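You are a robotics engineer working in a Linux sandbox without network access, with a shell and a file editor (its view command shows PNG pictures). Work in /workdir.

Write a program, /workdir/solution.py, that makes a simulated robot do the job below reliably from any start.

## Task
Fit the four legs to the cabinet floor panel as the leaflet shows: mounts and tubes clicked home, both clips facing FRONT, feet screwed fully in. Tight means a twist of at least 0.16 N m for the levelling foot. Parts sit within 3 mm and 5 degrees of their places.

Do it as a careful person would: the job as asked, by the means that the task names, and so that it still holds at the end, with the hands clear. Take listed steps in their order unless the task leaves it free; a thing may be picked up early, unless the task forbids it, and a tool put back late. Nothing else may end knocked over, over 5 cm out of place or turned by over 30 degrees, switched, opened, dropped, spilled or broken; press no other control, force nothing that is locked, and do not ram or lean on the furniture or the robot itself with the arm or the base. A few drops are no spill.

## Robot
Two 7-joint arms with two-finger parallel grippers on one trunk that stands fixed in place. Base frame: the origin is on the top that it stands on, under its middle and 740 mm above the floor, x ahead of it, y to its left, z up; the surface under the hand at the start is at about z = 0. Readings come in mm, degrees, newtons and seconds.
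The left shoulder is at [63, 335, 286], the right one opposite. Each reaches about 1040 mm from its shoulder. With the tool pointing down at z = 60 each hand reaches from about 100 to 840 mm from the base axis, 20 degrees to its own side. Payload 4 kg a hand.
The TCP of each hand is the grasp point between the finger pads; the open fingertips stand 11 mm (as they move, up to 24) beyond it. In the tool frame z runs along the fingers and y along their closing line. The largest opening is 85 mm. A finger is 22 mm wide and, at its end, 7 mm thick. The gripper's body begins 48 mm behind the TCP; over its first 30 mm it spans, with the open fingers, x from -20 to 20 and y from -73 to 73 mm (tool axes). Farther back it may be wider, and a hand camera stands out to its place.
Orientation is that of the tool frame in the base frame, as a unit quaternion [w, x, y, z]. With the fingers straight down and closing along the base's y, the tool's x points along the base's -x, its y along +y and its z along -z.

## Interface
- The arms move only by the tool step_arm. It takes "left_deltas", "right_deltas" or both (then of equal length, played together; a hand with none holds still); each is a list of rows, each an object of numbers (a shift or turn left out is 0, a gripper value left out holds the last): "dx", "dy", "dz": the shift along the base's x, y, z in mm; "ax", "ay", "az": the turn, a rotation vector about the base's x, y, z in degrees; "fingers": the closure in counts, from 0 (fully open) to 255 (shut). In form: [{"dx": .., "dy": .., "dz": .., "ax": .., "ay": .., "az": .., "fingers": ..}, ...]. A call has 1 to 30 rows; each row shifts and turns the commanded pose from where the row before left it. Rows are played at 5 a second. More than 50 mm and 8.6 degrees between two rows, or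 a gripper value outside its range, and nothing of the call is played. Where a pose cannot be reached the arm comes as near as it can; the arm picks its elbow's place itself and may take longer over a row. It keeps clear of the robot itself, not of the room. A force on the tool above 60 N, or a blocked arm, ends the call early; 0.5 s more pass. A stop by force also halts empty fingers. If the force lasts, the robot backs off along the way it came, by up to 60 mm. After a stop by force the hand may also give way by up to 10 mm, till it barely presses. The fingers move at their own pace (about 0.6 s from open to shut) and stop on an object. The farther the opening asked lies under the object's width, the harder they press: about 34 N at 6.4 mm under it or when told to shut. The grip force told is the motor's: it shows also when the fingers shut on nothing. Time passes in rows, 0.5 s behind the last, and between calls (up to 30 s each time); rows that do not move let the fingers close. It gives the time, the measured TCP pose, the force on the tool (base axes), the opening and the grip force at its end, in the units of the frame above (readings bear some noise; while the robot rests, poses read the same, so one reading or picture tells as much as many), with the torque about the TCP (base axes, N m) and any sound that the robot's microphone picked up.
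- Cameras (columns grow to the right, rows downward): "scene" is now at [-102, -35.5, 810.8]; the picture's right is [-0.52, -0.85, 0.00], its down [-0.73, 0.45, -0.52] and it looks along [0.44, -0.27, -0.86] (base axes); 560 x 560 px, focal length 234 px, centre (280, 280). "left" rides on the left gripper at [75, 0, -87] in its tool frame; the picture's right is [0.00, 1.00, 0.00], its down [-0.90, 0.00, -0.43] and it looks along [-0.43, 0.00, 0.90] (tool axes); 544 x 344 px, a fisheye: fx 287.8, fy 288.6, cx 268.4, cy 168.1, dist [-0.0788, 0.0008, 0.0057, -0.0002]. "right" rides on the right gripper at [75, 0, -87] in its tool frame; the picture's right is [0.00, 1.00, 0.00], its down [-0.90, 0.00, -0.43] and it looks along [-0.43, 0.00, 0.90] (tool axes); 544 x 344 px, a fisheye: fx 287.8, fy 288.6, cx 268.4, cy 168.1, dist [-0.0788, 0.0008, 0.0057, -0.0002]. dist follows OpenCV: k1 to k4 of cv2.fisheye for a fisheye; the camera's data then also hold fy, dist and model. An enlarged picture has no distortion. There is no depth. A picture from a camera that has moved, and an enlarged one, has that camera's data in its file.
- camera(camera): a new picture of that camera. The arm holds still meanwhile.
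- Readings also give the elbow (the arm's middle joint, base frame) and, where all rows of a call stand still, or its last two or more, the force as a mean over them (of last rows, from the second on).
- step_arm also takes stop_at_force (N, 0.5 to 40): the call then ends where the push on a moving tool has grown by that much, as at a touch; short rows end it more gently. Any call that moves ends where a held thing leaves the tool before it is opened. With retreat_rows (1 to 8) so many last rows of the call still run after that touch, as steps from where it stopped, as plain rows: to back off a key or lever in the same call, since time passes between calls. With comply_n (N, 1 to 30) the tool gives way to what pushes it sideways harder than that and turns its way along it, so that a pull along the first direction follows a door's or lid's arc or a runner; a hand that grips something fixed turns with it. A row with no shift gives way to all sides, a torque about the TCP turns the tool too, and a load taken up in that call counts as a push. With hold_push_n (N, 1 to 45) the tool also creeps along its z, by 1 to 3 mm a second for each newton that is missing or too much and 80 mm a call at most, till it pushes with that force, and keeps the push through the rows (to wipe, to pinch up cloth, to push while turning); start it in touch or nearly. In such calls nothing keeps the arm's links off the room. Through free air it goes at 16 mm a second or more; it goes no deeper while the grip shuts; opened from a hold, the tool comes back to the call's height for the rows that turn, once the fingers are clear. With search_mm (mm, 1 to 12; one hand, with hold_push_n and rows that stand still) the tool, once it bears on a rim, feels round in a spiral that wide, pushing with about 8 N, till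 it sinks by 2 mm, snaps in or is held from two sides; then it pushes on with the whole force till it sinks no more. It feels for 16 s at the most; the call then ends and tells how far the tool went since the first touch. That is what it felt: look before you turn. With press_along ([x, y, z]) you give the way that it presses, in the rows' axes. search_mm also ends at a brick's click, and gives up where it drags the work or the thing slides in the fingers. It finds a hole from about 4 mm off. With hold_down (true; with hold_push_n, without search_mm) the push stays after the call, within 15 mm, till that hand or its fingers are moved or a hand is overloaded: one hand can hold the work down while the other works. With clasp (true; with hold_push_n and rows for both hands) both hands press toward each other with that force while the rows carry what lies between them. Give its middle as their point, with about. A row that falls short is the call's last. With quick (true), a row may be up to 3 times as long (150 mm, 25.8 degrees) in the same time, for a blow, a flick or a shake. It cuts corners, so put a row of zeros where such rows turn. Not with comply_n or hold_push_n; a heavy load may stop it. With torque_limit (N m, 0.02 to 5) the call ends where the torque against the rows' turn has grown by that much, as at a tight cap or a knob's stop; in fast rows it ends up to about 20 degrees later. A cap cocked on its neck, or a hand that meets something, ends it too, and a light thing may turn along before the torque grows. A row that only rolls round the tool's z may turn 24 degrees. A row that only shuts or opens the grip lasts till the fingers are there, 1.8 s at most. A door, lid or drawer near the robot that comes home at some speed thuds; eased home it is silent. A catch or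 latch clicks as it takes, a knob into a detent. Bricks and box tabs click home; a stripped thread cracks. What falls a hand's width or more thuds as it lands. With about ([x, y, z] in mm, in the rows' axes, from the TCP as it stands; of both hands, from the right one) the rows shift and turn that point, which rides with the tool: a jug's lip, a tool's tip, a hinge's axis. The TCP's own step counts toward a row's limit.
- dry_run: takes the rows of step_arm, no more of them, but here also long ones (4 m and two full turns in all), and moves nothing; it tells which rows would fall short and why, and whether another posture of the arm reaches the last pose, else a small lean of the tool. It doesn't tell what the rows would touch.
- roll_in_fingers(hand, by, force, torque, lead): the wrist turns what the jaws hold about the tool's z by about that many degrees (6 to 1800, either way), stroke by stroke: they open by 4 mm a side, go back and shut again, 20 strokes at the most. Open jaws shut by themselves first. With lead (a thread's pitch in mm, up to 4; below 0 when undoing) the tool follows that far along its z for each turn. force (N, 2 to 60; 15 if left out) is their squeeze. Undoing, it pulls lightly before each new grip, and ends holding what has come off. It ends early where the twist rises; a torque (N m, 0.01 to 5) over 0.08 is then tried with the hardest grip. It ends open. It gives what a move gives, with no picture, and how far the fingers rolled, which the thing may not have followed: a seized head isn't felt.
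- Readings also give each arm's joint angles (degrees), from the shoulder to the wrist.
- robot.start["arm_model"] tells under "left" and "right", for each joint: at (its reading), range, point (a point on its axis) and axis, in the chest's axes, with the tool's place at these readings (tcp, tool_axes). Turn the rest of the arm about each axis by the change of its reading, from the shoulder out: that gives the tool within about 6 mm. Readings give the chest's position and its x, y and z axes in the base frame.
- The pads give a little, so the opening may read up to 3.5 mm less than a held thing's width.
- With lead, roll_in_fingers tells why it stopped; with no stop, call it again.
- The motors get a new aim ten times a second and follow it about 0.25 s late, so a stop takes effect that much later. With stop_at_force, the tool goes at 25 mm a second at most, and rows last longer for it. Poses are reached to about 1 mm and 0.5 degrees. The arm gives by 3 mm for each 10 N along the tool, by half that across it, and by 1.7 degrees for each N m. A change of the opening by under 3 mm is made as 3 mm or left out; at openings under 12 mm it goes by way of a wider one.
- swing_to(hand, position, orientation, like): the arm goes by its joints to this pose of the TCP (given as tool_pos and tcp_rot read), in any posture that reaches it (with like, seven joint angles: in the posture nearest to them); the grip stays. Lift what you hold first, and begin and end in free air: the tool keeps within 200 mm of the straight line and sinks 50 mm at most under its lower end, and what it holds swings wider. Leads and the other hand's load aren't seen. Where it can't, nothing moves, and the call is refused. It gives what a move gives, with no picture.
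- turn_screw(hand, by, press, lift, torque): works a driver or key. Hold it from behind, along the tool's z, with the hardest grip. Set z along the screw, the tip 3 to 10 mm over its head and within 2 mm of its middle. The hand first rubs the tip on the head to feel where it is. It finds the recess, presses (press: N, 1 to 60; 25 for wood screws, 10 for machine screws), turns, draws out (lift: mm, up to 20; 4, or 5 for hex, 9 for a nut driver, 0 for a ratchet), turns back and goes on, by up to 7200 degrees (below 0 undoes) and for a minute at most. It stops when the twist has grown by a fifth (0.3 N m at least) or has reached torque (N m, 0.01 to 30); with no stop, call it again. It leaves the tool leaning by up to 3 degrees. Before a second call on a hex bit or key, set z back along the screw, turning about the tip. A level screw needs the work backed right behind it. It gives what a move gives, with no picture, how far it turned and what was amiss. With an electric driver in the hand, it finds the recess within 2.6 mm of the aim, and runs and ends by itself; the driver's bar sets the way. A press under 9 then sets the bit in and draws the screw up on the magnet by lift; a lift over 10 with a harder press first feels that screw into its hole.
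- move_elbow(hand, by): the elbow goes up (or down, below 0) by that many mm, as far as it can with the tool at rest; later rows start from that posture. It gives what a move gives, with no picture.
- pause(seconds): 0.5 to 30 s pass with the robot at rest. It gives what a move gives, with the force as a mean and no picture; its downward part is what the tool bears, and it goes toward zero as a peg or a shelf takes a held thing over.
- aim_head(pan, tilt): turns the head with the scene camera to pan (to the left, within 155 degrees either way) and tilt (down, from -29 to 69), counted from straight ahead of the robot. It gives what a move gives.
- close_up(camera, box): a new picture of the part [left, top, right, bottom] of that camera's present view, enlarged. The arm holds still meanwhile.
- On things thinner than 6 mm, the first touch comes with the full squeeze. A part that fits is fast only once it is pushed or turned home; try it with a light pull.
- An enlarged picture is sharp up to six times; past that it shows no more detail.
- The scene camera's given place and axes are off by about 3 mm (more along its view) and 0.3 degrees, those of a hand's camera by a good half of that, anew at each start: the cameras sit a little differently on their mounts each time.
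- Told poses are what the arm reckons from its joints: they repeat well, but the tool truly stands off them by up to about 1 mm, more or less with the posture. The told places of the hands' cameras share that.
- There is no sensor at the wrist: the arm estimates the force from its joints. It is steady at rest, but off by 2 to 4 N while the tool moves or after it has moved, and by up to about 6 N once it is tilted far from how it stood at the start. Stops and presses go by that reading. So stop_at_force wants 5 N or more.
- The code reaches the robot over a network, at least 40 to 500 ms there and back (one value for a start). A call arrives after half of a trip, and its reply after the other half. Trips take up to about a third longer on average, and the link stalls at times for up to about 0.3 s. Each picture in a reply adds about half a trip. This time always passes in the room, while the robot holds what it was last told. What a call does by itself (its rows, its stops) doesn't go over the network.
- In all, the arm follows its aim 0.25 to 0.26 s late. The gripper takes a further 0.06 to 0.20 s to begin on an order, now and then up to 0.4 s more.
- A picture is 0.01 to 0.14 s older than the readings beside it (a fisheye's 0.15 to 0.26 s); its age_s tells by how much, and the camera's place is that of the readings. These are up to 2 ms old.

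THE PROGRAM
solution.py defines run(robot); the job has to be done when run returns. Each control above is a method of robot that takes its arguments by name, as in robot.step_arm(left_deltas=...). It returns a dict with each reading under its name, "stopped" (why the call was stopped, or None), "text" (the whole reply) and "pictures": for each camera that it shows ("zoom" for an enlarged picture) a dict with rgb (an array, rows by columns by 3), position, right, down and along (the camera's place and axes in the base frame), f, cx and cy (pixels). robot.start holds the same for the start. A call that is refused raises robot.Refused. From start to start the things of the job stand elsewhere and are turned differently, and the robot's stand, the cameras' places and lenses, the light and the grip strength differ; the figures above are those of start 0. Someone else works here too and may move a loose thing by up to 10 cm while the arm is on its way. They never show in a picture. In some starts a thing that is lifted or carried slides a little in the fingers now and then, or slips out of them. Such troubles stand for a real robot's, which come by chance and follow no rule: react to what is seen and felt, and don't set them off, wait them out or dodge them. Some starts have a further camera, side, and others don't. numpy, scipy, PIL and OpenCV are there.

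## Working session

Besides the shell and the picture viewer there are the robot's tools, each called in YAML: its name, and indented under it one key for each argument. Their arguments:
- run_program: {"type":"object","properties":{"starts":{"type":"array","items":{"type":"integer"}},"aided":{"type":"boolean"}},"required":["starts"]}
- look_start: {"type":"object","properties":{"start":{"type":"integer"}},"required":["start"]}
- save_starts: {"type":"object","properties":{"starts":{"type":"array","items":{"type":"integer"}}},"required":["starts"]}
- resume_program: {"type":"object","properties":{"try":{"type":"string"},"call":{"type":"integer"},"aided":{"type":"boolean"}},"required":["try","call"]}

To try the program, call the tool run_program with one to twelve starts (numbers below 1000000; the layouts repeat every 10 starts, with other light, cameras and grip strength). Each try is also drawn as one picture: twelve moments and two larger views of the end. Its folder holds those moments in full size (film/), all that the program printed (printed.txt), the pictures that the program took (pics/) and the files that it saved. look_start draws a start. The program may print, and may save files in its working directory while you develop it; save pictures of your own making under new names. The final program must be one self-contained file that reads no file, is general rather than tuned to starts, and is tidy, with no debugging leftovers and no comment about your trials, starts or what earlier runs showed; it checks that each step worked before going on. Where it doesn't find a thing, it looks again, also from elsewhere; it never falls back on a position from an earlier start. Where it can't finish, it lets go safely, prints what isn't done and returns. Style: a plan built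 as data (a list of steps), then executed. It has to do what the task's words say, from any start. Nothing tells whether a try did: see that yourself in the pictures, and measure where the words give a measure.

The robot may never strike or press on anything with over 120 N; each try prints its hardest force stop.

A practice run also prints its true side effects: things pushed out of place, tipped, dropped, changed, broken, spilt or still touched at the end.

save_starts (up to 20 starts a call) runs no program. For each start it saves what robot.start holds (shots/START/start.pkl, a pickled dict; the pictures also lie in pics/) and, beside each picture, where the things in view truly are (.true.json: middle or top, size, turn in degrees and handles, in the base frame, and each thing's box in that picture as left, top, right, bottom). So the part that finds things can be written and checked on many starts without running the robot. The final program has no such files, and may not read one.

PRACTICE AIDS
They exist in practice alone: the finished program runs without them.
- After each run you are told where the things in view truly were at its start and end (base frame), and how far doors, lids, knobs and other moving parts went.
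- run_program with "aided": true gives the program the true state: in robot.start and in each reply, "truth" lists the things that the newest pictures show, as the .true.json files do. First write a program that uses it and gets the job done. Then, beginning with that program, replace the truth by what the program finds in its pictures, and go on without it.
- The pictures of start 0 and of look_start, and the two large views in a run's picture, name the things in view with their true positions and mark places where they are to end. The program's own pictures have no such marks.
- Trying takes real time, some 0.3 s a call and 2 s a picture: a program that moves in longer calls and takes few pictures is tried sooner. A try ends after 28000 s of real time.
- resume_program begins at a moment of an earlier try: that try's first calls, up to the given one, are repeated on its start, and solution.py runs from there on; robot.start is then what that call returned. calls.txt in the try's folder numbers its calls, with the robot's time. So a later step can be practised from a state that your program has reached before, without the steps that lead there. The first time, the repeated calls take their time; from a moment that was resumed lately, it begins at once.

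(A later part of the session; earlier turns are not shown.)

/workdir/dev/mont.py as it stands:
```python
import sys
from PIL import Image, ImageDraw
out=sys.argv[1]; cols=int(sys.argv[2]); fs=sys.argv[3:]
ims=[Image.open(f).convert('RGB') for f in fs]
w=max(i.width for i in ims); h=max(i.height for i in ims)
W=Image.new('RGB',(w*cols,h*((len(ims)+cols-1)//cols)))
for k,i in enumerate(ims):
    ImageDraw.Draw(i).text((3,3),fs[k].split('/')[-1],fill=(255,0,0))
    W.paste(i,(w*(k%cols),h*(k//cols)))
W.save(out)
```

run_program:
  starts: [0,1,2,3,4,5,6,7,8,9]
  aided: true

```text
start 0: the program ran to its end; ended at 41 s after 27 calls; force stops 0; side effects: none; picture: runs/013_start0/film.png
truly, at the start (base frame, mm): toe kick clip middle [449.0, -89.0, 14.0], turned -73.0 degrees; toe kick clip middle [540.0, -42.0, 14.0], turned -130.0 degrees; leg mount middle [299.0, -49.0, 28.0], turned 25.0 degrees; leg tube middle [439.0, -572.0, 55.0], turned -91.0 degrees; levelling foot middle [570.0, -625.0, 22.0], turned -86.0 degrees; leg mount middle [266.0, 24.0, 28.0], turned 25.0 degrees; leg tube middle [359.0, -570.0, 55.0], turned -91.0 degrees; levelling foot middle [20.0, -577.0, 22.0], turned 55.0 degrees; leg mount middle [195.0, -96.0, 28.0], turned 25.0 degrees; leg tube middle [279.0, -569.0, 55.0], turned -91.0 degrees; levelling foot middle [277.0, -649.0, 30.0], turned -91.0 degrees; leg mount middle [162.0, -24.0, 28.0], turned 25.0 degrees; leg tube middle [199.0, -567.0, 55.0], turned -91.0 degrees; levelling foot middle [108.0, -489.0, 22.0], turned -23.0 degrees; drilled block middle [318.0, -609.0, 15.0], turned -91.0 degrees; cup hinge middle [481.0, 188.0, 42.0], turned -93.0 degrees
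truly, at the end (base frame, mm): toe kick clip middle [449.0, -89.0, 14.0], turned -73.0 degrees; toe kick clip middle [540.0, -42.0, 14.0], turned -130.0 degrees; leg mount middle [299.0, -49.0, 28.0], turned 25.0 degrees; leg tube middle [439.0, -572.0, 55.0], turned -91.0 degrees; levelling foot middle [570.0, -625.0, 22.0], turned -86.0 degrees; leg mount middle [266.0, 24.0, 28.0], turned 25.0 degrees; leg tube middle [359.0, -570.0, 55.0], turned -91.0 degrees; levelling foot middle [20.0, -577.0, 22.0], turned 55.0 degrees; leg mount middle [195.0, -96.0, 28.0], turned 25.0 degrees; leg tube middle [279.0, -569.0, 55.0], turned -91.0 degrees; levelling foot middle [277.0, -649.0, 30.0], turned -91.0 degrees; leg mount middle [162.0, -24.0, 28.0], turned 25.0 degrees; cabinet floor panel middle [320.0, -330.0, 10.0], turned -90.0 degrees; leaflet middle [598.0, -336.0, 133.0], turned -89.0 degrees; drilled block middle [318.0, -609.0, 15.0], turned -91.0 degrees; leaflet middle [604.0, 553.0, 133.0], turned -90.0 degrees
left [ 45. 300. 330.   0.  -0.   0.] off 0.6 None [-8.0, -2.5, 36.1, 104.3, 1.4, 77.6, -1.0] [44.9, 334.1, 706.1] 7.6 3
right [-90. 300. 330.   0.  -0.   0.] off 0.6 None [-58.7, -2.1, 30.6, 104.2, 1.2, 77.7, -1.0] [47.9, -323.0, 706.0] 11.1 5
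right [-85. 340. 310.  90. -25.   0.] off 0.9 None [-60.5, 6.4, 27.8, 105.3, -29.3, 72.9, 103.0] [79.1, -376.4, 704.0] 16.1 9
right [-20. 340. 310.  90. -25.   0.] off 0.9 None [-23.1, 6.5, -3.5, 104.8, -26.0, 70.5, 98.7] [101.2, -353.2, 704.0] 20.4 13
right [ 45. 340. 310.  90. -25.   0.] off 0.6 None [14.6, 8.8, -34.5, 103.9, -21.7, 68.9, 94.0] [120.1, -320.9, 702.1] 24.7 17
120 0.7549834435270584 None [-20.7, 19.2, -6.4, 116.3, 3.1, 44.4, 117.1] [186.9, -384.0, 683.0] 29.3 21
40 0.4999999999999886 None [-6.0, 26.5, 12.7, 120.8, -10.1, 33.9, 50.6] [248.0, -354.9, 662.0] 33.0 23
-40 0.4947617069553439 None [13.1, 21.0, 37.2, 117.8, -17.6, 46.2, -21.1] [212.0, -302.1, 676.9] 36.8 25
-120 0.4999999999999886 None [22.0, 34.5, 53.2, 121.8, -40.9, 44.0, -77.5] [288.0, -245.9, 629.9] 40.2 27
3.58 times; it has an f, cx and cy of its own

start 1: the program ran to its end; ended at 37 s after 27 calls; force stops 0; side effects: none; picture: runs/013_start1/film.png
truly, at the start (base frame, mm): toe kick clip middle [443.0, 50.0, 14.0], turned -88.0 degrees; toe kick clip middle [567.0, 95.0, 14.0], turned -99.0 degrees; leg mount middle [338.0, 97.0, 28.0], turned 32.0 degrees; leg tube middle [479.0, -389.0, 55.0], turned -85.0 degrees; levelling foot middle [568.0, -456.0, 22.0], turned 107.0 degrees; leg mount middle [296.0, 165.0, 28.0], turned 32.0 degrees; leg tube middle [399.0, -397.0, 55.0], turned -85.0 degrees; levelling foot middle [407.0, -476.0, 30.0], turned -85.0 degrees; leg mount middle [241.0, 37.0, 28.0], turned 32.0 degrees; leg tube middle [320.0, -404.0, 55.0], turned -85.0 degrees; levelling foot middle [327.0, -484.0, 30.0], turned -85.0 degrees; leg mount middle [199.0, 106.0, 28.0], turned 32.0 degrees; leg tube middle [240.0, -412.0,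 55.0], turned -85.0 degrees; levelling foot middle [124.0, -470.0, 22.0], turned 44.0 degrees; cabinet floor panel middle [370.0, -180.0, 10.0], turned -90.0 degrees; drilled block middle [363.0, -440.0, 15.0], turned -85.0 degrees
truly, at the end (base frame, mm): toe kick clip middle [443.0, 50.0, 14.0], turned -88.0 degrees; toe kick clip middle [567.0, 95.0, 14.0], turned -99.0 degrees; leg mount middle [338.0, 97.0, 28.0], turned 32.0 degrees; leg tube middle [479.0, -389.0, 55.0], turned -85.0 degrees; levelling foot middle [568.0, -456.0, 22.0], turned 107.0 degrees; leg mount middle [296.0, 165.0, 28.0], turned 32.0 degrees; leg tube middle [399.0, -397.0, 55.0], turned -85.0 degrees; levelling foot middle [407.0, -476.0, 30.0], turned -85.0 degrees; leg mount middle [241.0, 37.0, 28.0], turned 32.0 degrees; leg tube middle [320.0, -404.0, 55.0], turned -85.0 degrees; levelling foot middle [327.0, -484.0, 30.0], turned -85.0 degrees; leg mount middle [199.0, 106.0, 28.0], turned 32.0 degrees; leg tube middle [240.0, -412.0, 55.0], turned -85.0 degrees; levelling foot middle [124.0, -470.0, 22.0], turned 44.0 degrees; cabinet floor panel middle [370.0, -180.0, 10.0], turned -90.0 degrees; drilled block middle [363.0, -440.0, 15.0], turned -85.0 degrees
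left [ 45. 300. 330.   0.  -0.   0.] off 1.0 None [18.1, -4.9, 59.6, 104.8, 4.3, 77.8, -4.6] [33.9, 348.1, 706.0] 7.8 3
right [-90. 300. 330.   0.  -0.   0.] off 1.0 None [-41.2, -3.3, 47.0, 104.5, 2.3, 77.7, -2.2] [41.1, -323.0, 706.1] 11.5 4
right [-85. 340. 310.  90. -25.   0.] off 0.6 None [-45.9, 6.9, 44.4, 105.9, -30.9, 73.9, 105.0] [93.0, -374.1, 702.9] 15.7 7
right [-20. 340. 310.  90. -25.   0.] off 0.7 None [-10.1, 6.2, 11.6, 105.1, -28.0, 71.8, 101.2] [105.2, -343.1, 703.9] 19.4 12
right [ 45. 340. 310.  90. -25.   0.] off 1.1 None [26.2, 7.7, -21.3, 104.0, -23.6, 69.8, 96.0] [111.1, -311.1, 703.0] 23.0 16
120 0.4123105625617633 None [4.4, 23.7, -4.5, 108.8, 2.5, 47.8, 118.0] [228.0, -323.1, 670.9] 26.7 21
40 1.0049875621120912 None [19.8, 30.2, 16.4, 113.7, -13.1, 37.6, 52.8] [263.0, -263.2, 649.1] 30.0 23
-40 0.574456264653795 None [38.3, 27.2, 42.2, 110.4, -23.0, 51.1, -16.6] [218.2, -214.0, 658.0] 33.2 25
-120 0.47466525533159215 None [46.0, 40.3, 57.5, 114.9, -45.5, 50.2, -75.3] [258.0, -137.1, 602.9] 36.4 27
3.38 times; it has an f, cx and cy of its own

start 2: the program ran to its end; ended at 36 s after 27 calls; force stops 0; side effects: none; picture: runs/013_start2/film.png
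truly, at the start (base frame, mm): toe kick clip middle [474.0, 140.0, 14.0], turned -79.0 degrees; toe kick clip middle [538.0, 238.0, 14.0], turned -77.0 degrees; leg mount middle [376.0, 174.0, 28.0], turned -2.0 degrees; leg tube middle [456.0, -325.0, 55.0], turned -96.0 degrees; levelling foot middle [589.0, -360.0, 22.0], turned 108.0 degrees; leg mount middle [379.0, 254.0, 28.0], turned -2.0 degrees; leg tube middle [377.0, -316.0, 55.0], turned -96.0 degrees; levelling foot middle [368.0, -396.0, 30.0], turned -96.0 degrees; leg mount middle [262.0, 178.0, 28.0], turned -2.0 degrees; leg tube middle [297.0, -308.0, 55.0], turned -96.0 degrees; levelling foot middle [289.0, -387.0, 30.0], turned -96.0 degrees; leg mount middle [265.0, 258.0, 28.0], turned -2.0 degrees; leg tube middle [218.0, -300.0, 55.0], turned -96.0 degrees; levelling foot middle [209.0, -379.0, 30.0], turned -96.0 degrees; leaflet middle [642.0, -33.0, 133.0], turned -91.0 degrees; cabinet floor panel middle [370.0, -80.0, 10.0], turned -90.0 degrees
truly, at the end (base frame, mm): toe kick clip middle [474.0, 140.0, 14.0], turned -79.0 degrees; toe kick clip middle [538.0, 238.0, 14.0], turned -77.0 degrees; leg mount middle [376.0, 174.0, 28.0], turned -2.0 degrees; leg tube middle [456.0, -325.0, 55.0], turned -96.0 degrees; levelling foot middle [589.0, -360.0, 22.0], turned 108.0 degrees; leg mount middle [379.0, 254.0, 28.0], turned -2.0 degrees; leg tube middle [377.0, -316.0, 55.0], turned -96.0 degrees; levelling foot middle [368.0, -396.0, 30.0], turned -96.0 degrees; leg mount middle [262.0, 178.0, 28.0], turned -2.0 degrees; leg tube middle [297.0, -308.0, 55.0], turned -96.0 degrees; levelling foot middle [289.0, -387.0, 30.0], turned -96.0 degrees; leg mount middle [265.0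, 258.0, 28.0], turned -2.0 degrees; leg tube middle [218.0, -300.0, 55.0], turned -96.0 degrees; levelling foot middle [209.0, -379.0, 30.0], turned -96.0 degrees; cabinet floor panel middle [370.0, -80.0, 10.0], turned -90.0 degrees; drilled board middle [320.0, 216.0, 10.0], turned -92.0 degrees
left [ 45. 300. 330.   0.  -0.   0.] off 0.5 None [-12.6, -2.0, 31.5, 104.0, 1.4, 77.9, -1.0] [46.9, 333.9, 706.0] 7.4 3
right [-90. 300. 330.   0.  -0.   0.] off 0.8 None [-68.0, -1.7, 21.7, 103.9, 0.7, 77.6, -0.4] [50.9, -323.2, 706.1] 11.3 4
right [-85. 340. 310.  90. -25.   0.] off 1.3 None [-68.1, 6.3, 18.8, 104.9, -28.1, 72.5, 101.1] [73.0, -376.9, 704.0] 15.7 7
right [-20. 340. 310.  90. -25.   0.] off 0.7 None [-35.3, 6.9, -16.7, 104.7, -24.8, 69.7, 97.4] [97.1, -362.8, 704.1] 19.5 10
right [ 45. 340. 310.  90. -25.   0.] off 0.5 None [5.7, 10.5, -45.9, 103.3, -18.5, 67.9, 91.3] [133.1, -330.0, 700.1] 23.3 14
120 1.0049875621121 None [28.2, 31.4, -39.3, 104.7, 24.0, 52.6, 97.5] [253.0, -234.1, 647.1] 26.1 16
40 0.7280109889280383 None [45.4, 32.9, -14.6, 108.7, 12.5, 40.2, 28.5] [224.0, -172.2, 640.2] 29.6 18
-40 1.2083045973594477 None [59.7, 25.0, 5.6, 106.2, -3.2, 48.6, -37.0] [155.0, -179.0, 667.0] 33.0 20
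-120 1.2409673645990973 None [73.5, 33.2, 25.9, 110.3, -21.4, 41.4, -99.1] [131.9, -108.9, 636.1] 36.2 21
3.44 times; it has an f, cx and cy of its own

start 3: the program ran to its end; ended at 36 s after 27 calls; force stops 0; side effects: none; picture: runs/013_start3/film.png
truly, at the start (base frame, mm): toe kick clip middle [368.0, 25.0, 14.0], turned -92.0 degrees; toe kick clip middle [479.0, 79.0, 14.0], turned -83.0 degrees; leg mount middle [260.0, 24.0, 28.0], turned 14.0 degrees; leg tube middle [439.0, -442.0, 55.0], turned -88.0 degrees; levelling foot middle [118.0, -430.0, 22.0], turned 83.0 degrees; leg mount middle [240.0, 102.0, 28.0], turned 14.0 degrees; leg tube middle [359.0, -445.0, 55.0], turned -88.0 degrees; levelling foot middle [571.0, -541.0, 22.0], turned 175.0 degrees; leg mount middle [149.0, -4.0, 28.0], turned 14.0 degrees; leg tube middle [279.0, -448.0, 55.0], turned -88.0 degrees; levelling foot middle [99.0, -525.0, 22.0], turned 123.0 degrees; leg mount middle [129.0, 73.0, 28.0], turned 14.0 degrees; leg tube middle [199.0, -450.0, 55.0], turned -88.0 degrees; levelling foot middle [425.0, -565.0, 22.0], turned -26.0 degrees; drilled block middle [320.0, -486.0, 15.0], turned -88.0 degrees; drilled board middle [195.0, 49.0, 10.0], turned -76.0 degrees
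truly, at the end (base frame, mm): toe kick clip middle [368.0, 25.0, 14.0], turned -92.0 degrees; toe kick clip middle [479.0, 79.0, 14.0], turned -83.0 degrees; leg mount middle [260.0, 24.0, 28.0], turned 14.0 degrees; leg tube middle [439.0, -442.0, 55.0], turned -88.0 degrees; levelling foot middle [118.0, -430.0, 22.0], turned 83.0 degrees; leg mount middle [240.0, 102.0, 28.0], turned 14.0 degrees; leg tube middle [359.0, -445.0, 55.0], turned -88.0 degrees; levelling foot middle [571.0, -541.0, 22.0], turned 175.0 degrees; leg mount middle [149.0, -4.0, 28.0], turned 14.0 degrees; leg tube middle [279.0, -448.0, 55.0], turned -88.0 degrees; levelling foot middle [99.0, -525.0, 22.0], turned 123.0 degrees; leg mount middle [129.0, 73.0, 28.0], turned 14.0 degrees; leg tube middle [199.0, -450.0, 55.0], turned -88.0 degrees; levelling foot middle [425.0, -565.0, 22.0], turned -26.0 degrees; cabinet floor panel middle [320.0, -230.0, 10.0], turned -90.0 degrees; leaflet middle [604.0, -230.0, 133.0], turned -90.0 degrees
left [ 45. 300. 330.   0.  -0.   0.] off 0.4 None [-12.8, -2.1, 31.8, 104.1, 0.8, 77.8, -0.7] [47.0, 333.9, 706.1] 7.4 3
right [-90. 300. 330.   0.  -0.   0.] off 0.6 None [-59.8, -2.1, 29.6, 104.2, 1.1, 77.5, -0.9] [49.0, -323.1, 706.0] 10.9 4
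right [-85. 340. 310.  90. -25.   0.] off 0.6 None [-61.1, 6.0, 26.8, 105.7, -29.1, 72.3, 102.7] [76.9, -373.9, 703.9] 15.2 9
right [-20. 340. 310.  90. -25.   0.] off 1.0 None [-23.9, 6.6, -4.3, 104.7, -26.0, 70.7, 98.7] [101.9, -354.0, 703.9] 18.9 13
right [ 45. 340. 310.  90. -25.   0.] off 0.8 None [13.9, 9.0, -35.1, 103.6, -21.6, 69.0, 94.3] [122.0, -321.1, 701.8] 22.5 17
120 1.0816653826391958 None [10.3, 25.8, -26.0, 108.7, 15.0, 48.9, 105.6] [239.1, -304.0, 666.0] 25.6 20
40 1.3076696830621972 None [27.1, 29.9, -3.3, 113.4, 2.9, 36.9, 37.0] [249.0, -239.1, 651.1] 28.9 22
-40 0.9273618495495575 None [44.4, 23.4, 20.1, 110.4, -10.3, 47.8, -29.4] [184.9, -216.1, 671.0] 32.2 23
-120 1.1180339887499 None [55.5, 33.5, 37.8, 114.5, -30.8, 42.3, -89.3] [199.0, -140.0, 634.9] 35.4 25
3.56 times; it has an f, cx and cy of its own

start 4: the program ran to its end; ended at 36 s after 27 calls; force stops 0; side effects: none; picture: runs/013_start4/film.png
truly, at the start (base frame, mm): toe kick clip middle [382.0, -143.0, 14.0], turned -96.0 degrees; toe kick clip middle [482.0, -86.0, 14.0], turned -99.0 degrees; leg mount middle [288.0, -129.0, 28.0], turned 4.0 degrees; leg tube middle [409.0, -622.0, 55.0], turned -93.0 degrees; levelling foot middle [404.0, -702.0, 30.0], turned -93.0 degrees; leg mount middle [282.0, -49.0, 28.0], turned 4.0 degrees; leg tube middle [329.0, -617.0, 55.0], turned -93.0 degrees; levelling foot middle [-1.0, -607.0, 22.0], turned 75.0 degrees; leg mount middle [174.0, -137.0, 28.0], turned 4.0 degrees; leg tube middle [249.0, -613.0, 55.0], turned -93.0 degrees; levelling foot middle [91.0, -638.0, 22.0], turned -178.0 degrees; leg mount middle [168.0, -57.0, 28.0], turned 4.0 degrees; leg tube middle [169.0, -608.0, 55.0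], turned -93.0 degrees; levelling foot middle [18.0, -439.0, 22.0], turned -1.0 degrees; drilled block middle [287.0, -655.0, 15.0], turned -93.0 degrees; cup hinge middle [431.0, 138.0, 42.0], turned -93.0 degrees
truly, at the end (base frame, mm): toe kick clip middle [382.0, -143.0, 14.0], turned -96.0 degrees; toe kick clip middle [482.0, -86.0, 14.0], turned -99.0 degrees; leg mount middle [288.0, -129.0, 28.0], turned 4.0 degrees; leg tube middle [409.0, -622.0, 55.0], turned -93.0 degrees; levelling foot middle [404.0, -702.0, 30.0], turned -93.0 degrees; leg mount middle [282.0, -49.0, 28.0], turned 4.0 degrees; leg tube middle [329.0, -617.0, 55.0], turned -93.0 degrees; levelling foot middle [-1.0, -607.0, 22.0], turned 75.0 degrees; leg mount middle [174.0, -137.0, 28.0], turned 4.0 degrees; leg tube middle [249.0, -613.0, 55.0], turned -93.0 degrees; levelling foot middle [91.0, -638.0, 22.0], turned -178.0 degrees; leg mount middle [168.0, -57.0, 28.0], turned 4.0 degrees; leg tube middle [169.0, -608.0, 55.0], turned -93.0 degrees; levelling foot middle [18.0, -439.0, 22.0], turned -1.0 degrees; cabinet floor panel middle [270.0, -380.0, 10.0], turned -90.0 degrees; drilled block middle [287.0, -655.0, 15.0], turned -93.0 degrees
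left [ 45. 300. 330.   0.  -0.   0.] off 1.0 None [4.6, -3.2, 47.6, 104.3, 2.6, 77.9, -2.6] [41.9, 339.0, 705.9] 7.4 3
right [-90. 300. 330.   0.  -0.   0.] off 0.6 None [-58.5, -2.1, 31.0, 104.2, 1.0, 77.6, -0.6] [47.9, -323.1, 705.9] 10.7 4
right [-85. 340. 310.  90. -25.   0.] off 1.1 None [-59.8, 5.9, 28.2, 105.8, -29.2, 72.4, 102.4] [78.1, -372.9, 704.0] 14.8 9
right [-20. 340. 310.  90. -25.   0.] off 0.7 None [-22.9, 6.6, -3.0, 104.6, -26.2, 71.0, 99.3] [102.0, -354.0, 704.0] 18.4 12
right [ 45. 340. 310.  90. -25.   0.] off 1.1 None [15.0, 8.3, -34.1, 104.2, -21.5, 68.5, 94.2] [117.1, -321.2, 703.0] 21.9 16
120 0.6164414002969225 None [-27.4, 16.2, -0.9, 121.0, 0.1, 43.2, 119.9] [161.9, -388.9, 690.1] 26.0 20
40 0.8602325267042765 None [-13.5, 24.1, 16.7, 126.3, -13.1, 31.3, 53.9] [226.8, -376.1, 669.1] 29.1 22
-40 0.5916079783099712 None [7.0, 18.7, 42.3, 122.3, -17.8, 45.2, -19.7] [199.1, -319.8, 682.9] 32.4 24
-120 0.5999999999999849 None [14.6, 33.2, 57.1, 126.9, -42.9, 42.4, -73.6] [290.1, -279.0, 635.0] 35.6 25
3.28 times; it has an f, cx and cy of its own

start 5: the program ran to its end; ended at 35 s after 27 calls; force stops 0; side effects: none; picture: runs/013_start5/film.png
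truly, at the start (base frame, mm): toe kick clip middle [456.0, 72.0, 14.0], turned -113.0 degrees; toe kick clip middle [383.0, 143.0, 14.0], turned -86.0 degrees; leg mount middle [229.0, 88.0, 28.0], turned 1.0 degrees; leg tube middle [453.0, -359.0, 55.0], turned -91.0 degrees; levelling foot middle [575.0, -415.0, 22.0], turned 121.0 degrees; leg mount middle [228.0, 168.0, 28.0], turned 1.0 degrees; leg tube middle [373.0, -358.0, 55.0], turned -91.0 degrees; levelling foot middle [373.0, -480.0, 22.0], turned -106.0 degrees; leg mount middle [115.0, 87.0, 28.0], turned 1.0 degrees; leg tube middle [293.0, -356.0, 55.0], turned -91.0 degrees; levelling foot middle [138.0, -186.0, 22.0], turned 87.0 degrees; leg mount middle [114.0, 167.0, 28.0], turned 1.0 degrees; leg tube middle [213.0, -355.0, 55.0], turned -91.0 degrees; levelling foot middle [74.0, -455.0, 22.0], turned 129.0 degrees; cabinet floor panel middle [320.0, -130.0, 10.0], turned -90.0 degrees; leaflet middle [604.0, -130.0, 133.0], turned -90.0 degrees
truly, at the end (base frame, mm): toe kick clip middle [456.0, 72.0, 14.0], turned -113.0 degrees; toe kick clip middle [383.0, 143.0, 14.0], turned -86.0 degrees; leg mount middle [229.0, 88.0, 28.0], turned 1.0 degrees; leg tube middle [453.0, -359.0, 55.0], turned -91.0 degrees; levelling foot middle [575.0, -415.0, 22.0], turned 121.0 degrees; leg mount middle [228.0, 168.0, 28.0], turned 1.0 degrees; leg tube middle [373.0, -358.0, 55.0], turned -91.0 degrees; levelling foot middle [373.0, -480.0, 22.0], turned -106.0 degrees; leg mount middle [115.0, 87.0, 28.0], turned 1.0 degrees; leg tube middle [293.0, -356.0, 55.0], turned -91.0 degrees; levelling foot middle [138.0, -186.0, 22.0], turned 87.0 degrees; leg mount middle [114.0, 167.0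, 28.0], turned 1.0 degrees; leg tube middle [213.0, -355.0, 55.0], turned -91.0 degrees; levelling foot middle [74.0, -455.0, 22.0], turned 129.0 degrees; cabinet floor panel middle [320.0, -130.0, 10.0], turned -90.0 degrees; drilled block middle [333.0, -397.0, 15.0], turned -91.0 degrees
left [ 45. 300. 330.   0.  -0.   0.] off 0.4 None [3.9, -3.5, 47.0, 104.6, 2.6, 77.5, -2.3] [39.9, 339.2, 706.0] 7.5 3
right [-90. 300. 330.   0.  -0.   0.] off 0.7 None [-60.8, -2.1, 28.6, 104.1, 1.1, 77.7, -0.8] [49.2, -322.1, 706.0] 11.2 4
right [-85. 340. 310.  90. -25.   0.] off 1.4 None [-62.0, 6.2, 26.0, 105.8, -29.3, 72.3, 102.6] [77.0, -375.0, 703.9] 15.2 7
right [-20. 340. 310.  90. -25.   0.] off 0.7 None [-24.8, 6.6, -5.1, 104.6, -25.9, 70.9, 99.1] [101.0, -355.1, 704.0] 18.6 10
right [ 45. 340. 310.  90. -25.   0.] off 0.7 None [9.9, 9.1, -40.2, 103.9, -20.5, 68.0, 92.9] [123.0, -326.1, 702.0] 22.1 15
120 0.8485281374238625 None [-1.8, 21.7, -24.0, 114.9, 11.9, 46.1, 107.8] [212.9, -341.1, 678.0] 25.2 19
40 0.761577310586398 None [15.6, 26.8, -1.5, 119.9, 1.3, 33.6, 38.7] [243.9, -283.9, 660.9] 28.3 21
-40 0.7810249675906538 None [32.8, 19.6, 20.3, 116.5, -9.1, 45.4, -30.4] [182.8, -257.0, 682.1] 31.4 23
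-120 1.0816653826392142 None [44.6, 30.1, 38.1, 121.3, -30.1, 38.0, -89.2] [217.0, -184.1, 648.2] 34.4 26
3.40 times; it has an f, cx and cy of its own

start 6: the program ran to its end; ended at 45 s after 27 calls; force stops 0; side effects: none; picture: runs/013_start6/film.png
truly, at the start (base frame, mm): toe kick clip middle [469.0, 60.0, 14.0], turned -80.0 degrees; toe kick clip middle [498.0, 155.0, 14.0], turned -118.0 degrees; leg mount middle [357.0, 103.0, 28.0], turned 19.0 degrees; leg tube middle [495.0, -390.0, 55.0], turned -88.0 degrees; levelling foot middle [548.0, -471.0, 22.0], turned 100.0 degrees; leg mount middle [331.0, 178.0, 28.0], turned 19.0 degrees; leg tube middle [415.0, -393.0, 55.0], turned -88.0 degrees; levelling foot middle [418.0, -473.0, 30.0], turned -88.0 degrees; leg mount middle [249.0, 65.0, 28.0], turned 19.0 degrees; leg tube middle [335.0, -396.0, 55.0], turned -88.0 degrees; levelling foot middle [338.0, -476.0, 30.0], turned -88.0 degrees; leg mount middle [223.0, 141.0, 28.0], turned 19.0 degrees; leg tube middle [255.0, -399.0, 55.0], turned -88.0 degrees; levelling foot middle [77.0, -453.0, 22.0], turned 134.0 degrees; leaflet middle [650.0, -187.0, 133.0], turned -90.0 degrees; drilled block middle [377.0, -435.0, 15.0], turned -88.0 degrees
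truly, at the end (base frame, mm): toe kick clip middle [469.0, 60.0, 14.0], turned -80.0 degrees; toe kick clip middle [498.0, 155.0, 14.0], turned -118.0 degrees; leg mount middle [357.0, 103.0, 28.0], turned 19.0 degrees; leg tube middle [495.0, -390.0, 55.0], turned -88.0 degrees; levelling foot middle [548.0, -471.0, 22.0], turned 100.0 degrees; leg mount middle [331.0, 178.0, 28.0], turned 19.0 degrees; leg tube middle [415.0, -393.0, 55.0], turned -88.0 degrees; levelling foot middle [418.0, -473.0, 30.0], turned -88.0 degrees; leg mount middle [249.0, 65.0, 28.0], turned 19.0 degrees; leg tube middle [335.0, -396.0, 55.0], turned -88.0 degrees; levelling foot middle [338.0, -476.0, 30.0], turned -88.0 degrees; leg mount middle [223.0, 141.0, 28.0], turned 19.0 degrees; leg tube middle [255.0, -399.0, 55.0], turned -88.0 degrees; levelling foot middle [77.0, -453.0, 22.0], turned 134.0 degrees; cabinet floor panel middle [370.0, -180.0, 10.0], turned -90.0 degrees; drilled block middle [377.0, -435.0, 15.0], turned -88.0 degrees
left [ 45. 300. 330.   0.  -0.   0.] off 0.8 None [11.6, -3.8, 54.3, 104.7, 3.1, 77.7, -3.0] [39.0, 342.0, 706.1] 7.8 3
right [-90. 300. 330.   0.  -0.   0.] off 0.4 None [-41.5, -3.0, 46.9, 104.4, 2.2, 77.8, -2.1] [41.9, -323.9, 706.0] 11.7 4
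right [-85. 340. 310.  90. -25.   0.] off 1.1 None [-46.3, 7.0, 44.2, 105.9, -31.2, 74.2, 105.6] [93.0, -375.0, 703.0] 17.7 8
right [-20. 340. 310.  90. -25.   0.] off 0.9 None [-10.0, 6.2, 11.3, 105.2, -27.6, 71.6, 100.7] [105.1, -343.0, 704.0] 22.7 13
right [ 45. 340. 310.  90. -25.   0.] off 0.4 None [25.9, 7.5, -21.4, 104.1, -23.8, 69.8, 96.2] [110.3, -312.0, 703.1] 27.8 18
120 0.7810249675906756 None [4.0, 23.6, -4.7, 109.0, 2.2, 47.5, 118.2] [228.1, -324.1, 671.9] 32.8 22
40 0.37416573867739183 None [19.3, 30.2, 16.0, 113.6, -13.0, 38.0, 53.0] [262.9, -265.0, 649.0] 36.6 25
-40 0.6782329983125301 None [37.7, 27.1, 41.6, 110.2, -22.9, 51.1, -16.8] [219.0, -216.0, 657.8] 40.5 27
-120 1.0630145812734553 None [46.5, 40.8, 58.3, 114.6, -45.4, 51.2, -75.2] [257.9, -134.1, 600.9] 44.4 29
3.45 times; it has an f, cx and cy of its own

start 7: the program ran to its end; ended at 48 s after 27 calls; force stops 0; side effects: none; picture: runs/013_start7/film.png
truly, at the start (base frame, mm): toe kick clip middle [452.0, -99.0, 14.0], turned -72.0 degrees; toe kick clip middle [459.0, -4.0, 14.0], turned -116.0 degrees; leg mount middle [345.0, -85.0, 28.0], turned 2.0 degrees; leg tube middle [449.0, -555.0, 55.0], turned -93.0 degrees; levelling foot middle [556.0, -594.0, 22.0], turned -124.0 degrees; leg mount middle [342.0, -5.0, 28.0], turned 2.0 degrees; leg tube middle [369.0, -551.0, 55.0], turned -93.0 degrees; levelling foot middle [58.0, -569.0, 22.0], turned -65.0 degrees; leg mount middle [231.0, -90.0, 28.0], turned 2.0 degrees; leg tube middle [289.0, -547.0, 55.0], turned -93.0 degrees; levelling foot middle [119.0, -655.0, 22.0], turned -158.0 degrees; leg mount middle [228.0, -10.0, 28.0], turned 2.0 degrees; leg tube middle [209.0, -543.0,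 55.0], turned -93.0 degrees; levelling foot middle [79.0, -463.0, 22.0], turned 180.0 degrees; drilled block middle [327.0, -589.0, 15.0], turned -93.0 degrees; drilled board middle [286.0, -47.0, 10.0], turned -88.0 degrees
truly, at the end (base frame, mm): toe kick clip middle [452.0, -99.0, 14.0], turned -72.0 degrees; toe kick clip middle [459.0, -4.0, 14.0], turned -116.0 degrees; leg mount middle [345.0, -85.0, 28.0], turned 2.0 degrees; leg tube middle [449.0, -555.0, 55.0], turned -93.0 degrees; levelling foot middle [556.0, -594.0, 22.0], turned -124.0 degrees; leg mount middle [342.0, -5.0, 28.0], turned 2.0 degrees; leg tube middle [369.0, -551.0, 55.0], turned -93.0 degrees; levelling foot middle [58.0, -569.0, 22.0], turned -65.0 degrees; leg mount middle [231.0, -90.0, 28.0], turned 2.0 degrees; leg tube middle [289.0, -547.0, 55.0], turned -93.0 degrees; levelling foot middle [119.0, -655.0, 22.0], turned -158.0 degrees; leg mount middle [228.0, -10.0, 28.0], turned 2.0 degrees; leg tube middle [209.0, -543.0, 55.0], turned -93.0 degrees; levelling foot middle [79.0, -463.0, 22.0], turned 180.0 degrees; cabinet floor panel middle [320.0, -330.0, 10.0], turned -90.0 degrees; leaflet middle [597.0, -315.0, 133.0], turned -89.0 degrees
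left [ 45. 300. 330.   0.  -0.   0.] off 0.3 None [10.1, -3.8, 52.7, 104.6, 3.2, 77.6, -3.0] [39.0, 342.0, 706.0] 7.9 3
right [-90. 300. 330.   0.  -0.   0.] off 0.4 None [-53.8, -2.3, 35.6, 104.1, 1.2, 77.8, -1.0] [47.1, -322.9, 705.9] 12.0 4
right [-85. 340. 310.  90. -25.   0.] off 1.0 None [-55.8, 6.1, 33.0, 106.0, -30.0, 72.6, 103.8] [82.1, -373.0, 703.9] 18.5 8
right [-20. 340. 310.  90. -25.   0.] off 0.7 None [-19.0, 6.5, 1.2, 104.7, -26.4, 71.1, 99.2] [102.8, -350.9, 703.9] 24.0 12
right [ 45. 340. 310.  90. -25.   0.] off 1.3 None [17.9, 8.1, -30.3, 104.0, -22.7, 69.3, 95.3] [116.1, -319.0, 703.0] 29.6 15
120 1.2041594578792296 None [1.5, 20.4, -17.4, 115.8, 8.3, 44.9, 111.7] [205.0, -332.0, 681.2] 34.8 19
40 0.9219544457292917 None [18.0, 26.2, 3.6, 120.5, -2.8, 33.5, 43.2] [238.9, -277.9, 662.8] 38.9 21
-40 0.5099019513592662 None [36.9, 19.9, 27.8, 117.4, -12.8, 45.3, -26.0] [179.9, -247.1, 680.0] 43.1 23
-120 0.41231056256175297 None [47.5, 31.6, 44.7, 121.6, -34.5, 40.4, -84.4] [217.0, -170.2, 642.0] 47.1 25
3.36 times; it has an f, cx and cy of its own

start 8: the program ran to its end; ended at 35 s after 27 calls; force stops 0; side effects: none; picture: runs/013_start8/film.png
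truly, at the start (base frame, mm): toe kick clip middle [433.0, 50.0, 14.0], turned -98.0 degrees; toe kick clip middle [592.0, 126.0, 14.0], turned -73.0 degrees; leg mount middle [312.0, 75.0, 28.0], turned 4.0 degrees; leg tube middle [490.0, -402.0, 55.0], turned -90.0 degrees; levelling foot middle [580.0, -506.0, 22.0], turned 127.0 degrees; leg mount middle [306.0, 155.0, 28.0], turned 4.0 degrees; leg tube middle [410.0, -402.0, 55.0], turned -90.0 degrees; levelling foot middle [410.0, -482.0, 30.0], turned -90.0 degrees; leg mount middle [198.0, 67.0, 28.0], turned 4.0 degrees; leg tube middle [330.0, -402.0, 55.0], turned -90.0 degrees; levelling foot middle [330.0, -482.0, 30.0], turned -90.0 degrees; leg mount middle [192.0, 147.0, 28.0], turned 4.0 degrees; leg tube middle [250.0, -401.0, 55.0], turned -90.0 degrees; levelling foot middle [168.0, -418.0, 22.0], turned -164.0 degrees; leaflet middle [654.0, -180.0, 133.0], turned -90.0 degrees; drilled block middle [370.0, -442.0, 15.0], turned -90.0 degrees
truly, at the end (base frame, mm): toe kick clip middle [433.0, 50.0, 14.0], turned -98.0 degrees; toe kick clip middle [592.0, 126.0, 14.0], turned -73.0 degrees; leg mount middle [312.0, 75.0, 28.0], turned 4.0 degrees; leg tube middle [490.0, -402.0, 55.0], turned -90.0 degrees; levelling foot middle [580.0, -506.0, 22.0], turned 127.0 degrees; leg mount middle [306.0, 155.0, 28.0], turned 4.0 degrees; leg tube middle [410.0, -402.0, 55.0], turned -90.0 degrees; levelling foot middle [410.0, -482.0, 30.0], turned -90.0 degrees; leg mount middle [198.0, 67.0, 28.0], turned 4.0 degrees; leg tube middle [330.0, -402.0, 55.0], turned -90.0 degrees; levelling foot middle [330.0, -482.0, 30.0], turned -90.0 degrees; leg mount middle [192.0, 147.0, 28.0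], turned 4.0 degrees; leg tube middle [250.0, -401.0, 55.0], turned -90.0 degrees; levelling foot middle [168.0, -418.0, 22.0], turned -164.0 degrees; cabinet floor panel middle [370.0, -180.0, 10.0], turned -90.0 degrees; drilled block middle [370.0, -442.0, 15.0], turned -90.0 degrees
left [ 45. 300. 330.   0.  -0.   0.] off 0.3 None [3.2, -2.9, 46.8, 104.3, 2.1, 77.9, -1.7] [44.0, 337.9, 706.0] 7.4 3
right [-90. 300. 330.   0.  -0.   0.] off 0.5 None [-64.6, -2.1, 25.0, 104.2, 0.8, 77.4, -0.6] [49.1, -321.0, 705.9] 11.0 4
right [-85. 340. 310.  90. -25.   0.] off 0.7 None [-65.1, 6.0, 22.3, 105.6, -28.8, 71.9, 102.2] [73.8, -375.0, 703.9] 15.0 8
right [-20. 340. 310.  90. -25.   0.] off 0.8 None [-31.9, 7.0, -13.3, 104.3, -24.8, 70.3, 97.5] [99.1, -360.9, 703.9] 18.4 13
right [ 45. 340. 310.  90. -25.   0.] off 1.1 None [7.8, 9.7, -43.0, 103.9, -19.6, 67.8, 92.2] [127.1, -328.0, 701.1] 21.9 17
120 0.7348469228349502 None [-8.9, 25.7, -22.6, 108.0, 12.6, 49.1, 107.7] [237.2, -364.0, 666.0] 25.3 20
40 0.45825756949557034 None [7.6, 29.9, -0.3, 113.0, 0.3, 37.2, 39.8] [269.0, -308.1, 650.1] 28.4 22
-40 0.5099019513592662 None [23.9, 24.1, 22.0, 109.6, -11.7, 48.5, -28.0] [221.1, -265.0, 669.0] 31.5 24
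-120 0.8124038404635902 None [34.7, 34.1, 38.8, 113.9, -31.4, 43.1, -88.9] [261.2, -200.0, 632.0] 34.6 26
3.39 times; it has an f, cx and cy of its own

start 9: the program ran to its end; ended at 39 s after 27 calls; force stops 0; side effects: none; picture: runs/013_start9/film.png
truly, at the start (base frame, mm): toe kick clip middle [398.0, -269.0, 14.0], turned -96.0 degrees; toe kick clip middle [464.0, -186.0, 14.0], turned -77.0 degrees; leg mount middle [238.0, -237.0, 28.0], turned -6.0 degrees; leg tube middle [390.0, -702.0, 55.0], turned -90.0 degrees; levelling foot middle [495.0, -775.0, 22.0], turned -43.0 degrees; leg mount middle [246.0, -157.0, 28.0], turned -6.0 degrees; leg tube middle [310.0, -702.0, 55.0], turned -90.0 degrees; levelling foot middle [71.0, -468.0, 22.0], turned -124.0 degrees; leg mount middle [125.0, -225.0, 28.0], turned -6.0 degrees; leg tube middle [230.0, -702.0, 55.0], turned -90.0 degrees; levelling foot middle [-3.0, -640.0, 22.0], turned -100.0 degrees; leg mount middle [133.0, -146.0, 28.0], turned -6.0 degrees; leg tube middle [150.0, -702.0, 55.0], turned -90.0 degrees; levelling foot middle [31.0, -772.0, 22.0], turned 102.0 degrees; drilled block middle [270.0, -742.0, 15.0], turned -90.0 degrees; cup hinge middle [431.0, 38.0, 42.0], turned -93.0 degrees
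truly, at the end (base frame, mm): toe kick clip middle [398.0, -269.0, 14.0], turned -96.0 degrees; toe kick clip middle [464.0, -186.0, 14.0], turned -77.0 degrees; leg mount middle [238.0, -237.0, 28.0], turned -6.0 degrees; leg tube middle [390.0, -702.0, 55.0], turned -90.0 degrees; levelling foot middle [495.0, -775.0, 22.0], turned -43.0 degrees; leg mount middle [246.0, -157.0, 28.0], turned -6.0 degrees; leg tube middle [310.0, -702.0, 55.0], turned -90.0 degrees; levelling foot middle [71.0, -468.0, 22.0], turned -124.0 degrees; leg mount middle [125.0, -225.0, 28.0], turned -6.0 degrees; leg tube middle [230.0, -702.0, 55.0], turned -90.0 degrees; levelling foot middle [-3.0, -640.0, 22.0], turned -100.0 degrees; leg mount middle [133.0, -146.0, 28.0], turned -6.0 degrees; leg tube middle [150.0, -702.0, 55.0], turned -90.0 degrees; levelling foot middle [31.0, -772.0, 22.0], turned 102.0 degrees; cabinet floor panel middle [270.0, -480.0, 10.0], turned -90.0 degrees; drilled block middle [270.0, -742.0, 15.0], turned -90.0 degrees
left [ 45. 300. 330.   0.  -0.   0.] off 0.8 None [-14.8, -2.1, 29.6, 104.0, 0.9, 77.8, -0.8] [45.9, 333.0, 706.0] 7.5 3
right [-90. 300. 330.   0.  -0.   0.] off 0.5 None [-73.1, -1.6, 16.6, 103.8, 0.6, 77.7, -0.3] [52.0, -321.9, 706.0] 11.1 4
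right [-85. 340. 310.  90. -25.   0.] off 0.6 None [-72.7, 6.2, 13.8, 105.1, -27.8, 71.7, 100.8] [69.1, -377.0, 703.9] 15.6 7
right [-20. 340. 310.  90. -25.   0.] off 0.7 None [-38.4, 7.3, -20.6, 104.3, -23.9, 69.6, 96.6] [96.9, -367.0, 703.0] 19.5 11
right [ 45. 340. 310.  90. -25.   0.] off 0.5 None [0.8, 11.4, -51.8, 103.6, -17.3, 67.2, 89.8] [138.0, -337.0, 699.1] 23.4 15
120 0.5385164807134567 None [-46.7, 22.2, -8.9, 111.6, 4.6, 46.5, 115.4] [165.1, -448.8, 676.1] 28.3 20
40 0.31622776601684244 None [-31.8, 28.6, 11.2, 116.3, -9.5, 35.9, 49.7] [228.8, -440.9, 655.0] 31.6 23
-40 1.268857754044965 None [-13.5, 24.1, 35.8, 112.5, -18.7, 49.2, -20.4] [228.9, -377.0, 667.9] 35.0 25
-120 0.45825756949557034 None [-4.4, 36.6, 51.4, 117.0, -40.1, 46.3, -79.7] [313.2, -357.1, 620.8] 38.3 27
3.13 times; it has an f, cx and cy of its own
```

```bash
cd /workdir; ls runs/013_start4/pics/*.png | xargs -n1 basename | tr '\n' ' '; P=runs/013_start4/pics; python3 dev/mont.py pics/m.png 4 $P/00[4-6]_zoom.png $P/008_right.png $P/009_zoom.png $P/010_zoom.png $P/012_right.png $P/013_zoom.png $P/014_zoom.png $P/016_right.png $P/021_zoom.png $P/023_zoom.png
```

```text
000_left.png 000_right.png 000_scene.png 005_scene.png 006_zoom.png 007_zoom.png 008_zoom.png 010_right.png 011_zoom.png 012_zoom.png 015_right.png 016_zoom.png 017_zoom.png 019_right.png 020_zoom.png 021_zoom.png 024_zoom.png 026_zoom.png 029_zoom.png 031_zoom.png Traceback (most recent call last):
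  File "/workdir/dev/mont.py", line 4, in <module>
    ims=[Image.open(f).convert('RGB') for f in fs]
         ~~~~~~~~~~^^^
    fp = builtins.open(filename, "rb")
FileNotFoundError: [Errno 2] No such file or directory: 'runs/013_start4/pics/008_right.png'
```

View /workdir/pics/m.png

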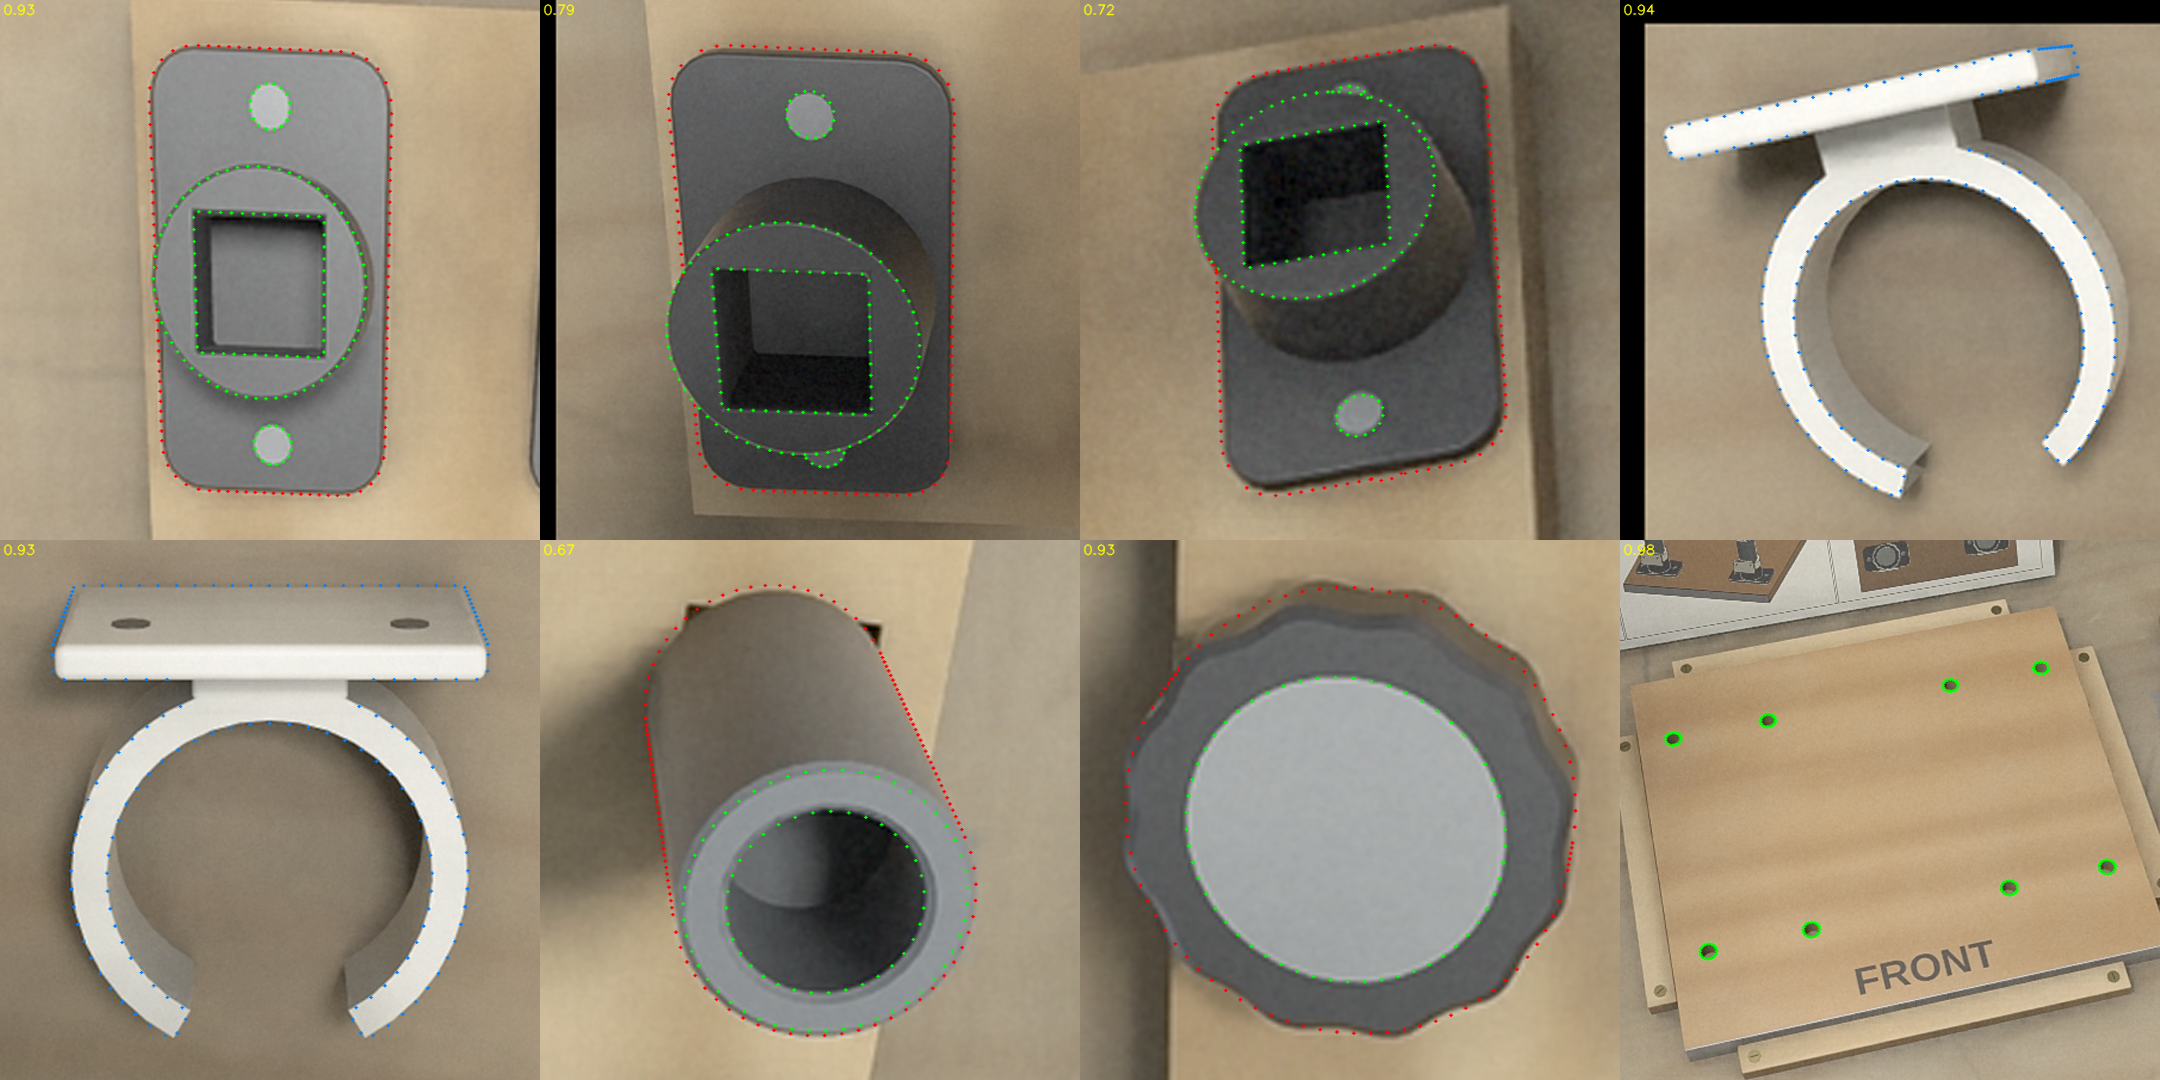

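```bash
cd /workdir; P=runs/013_start4/pics; python3 dev/mont.py pics/m.png 3 $P/00[6-8]_zoom.png $P/010_right.png $P/011_zoom.png $P/012_zoom.png $P/015_right.png $P/016_zoom.png $P/024_zoom.png
```

```text
(no output)
```

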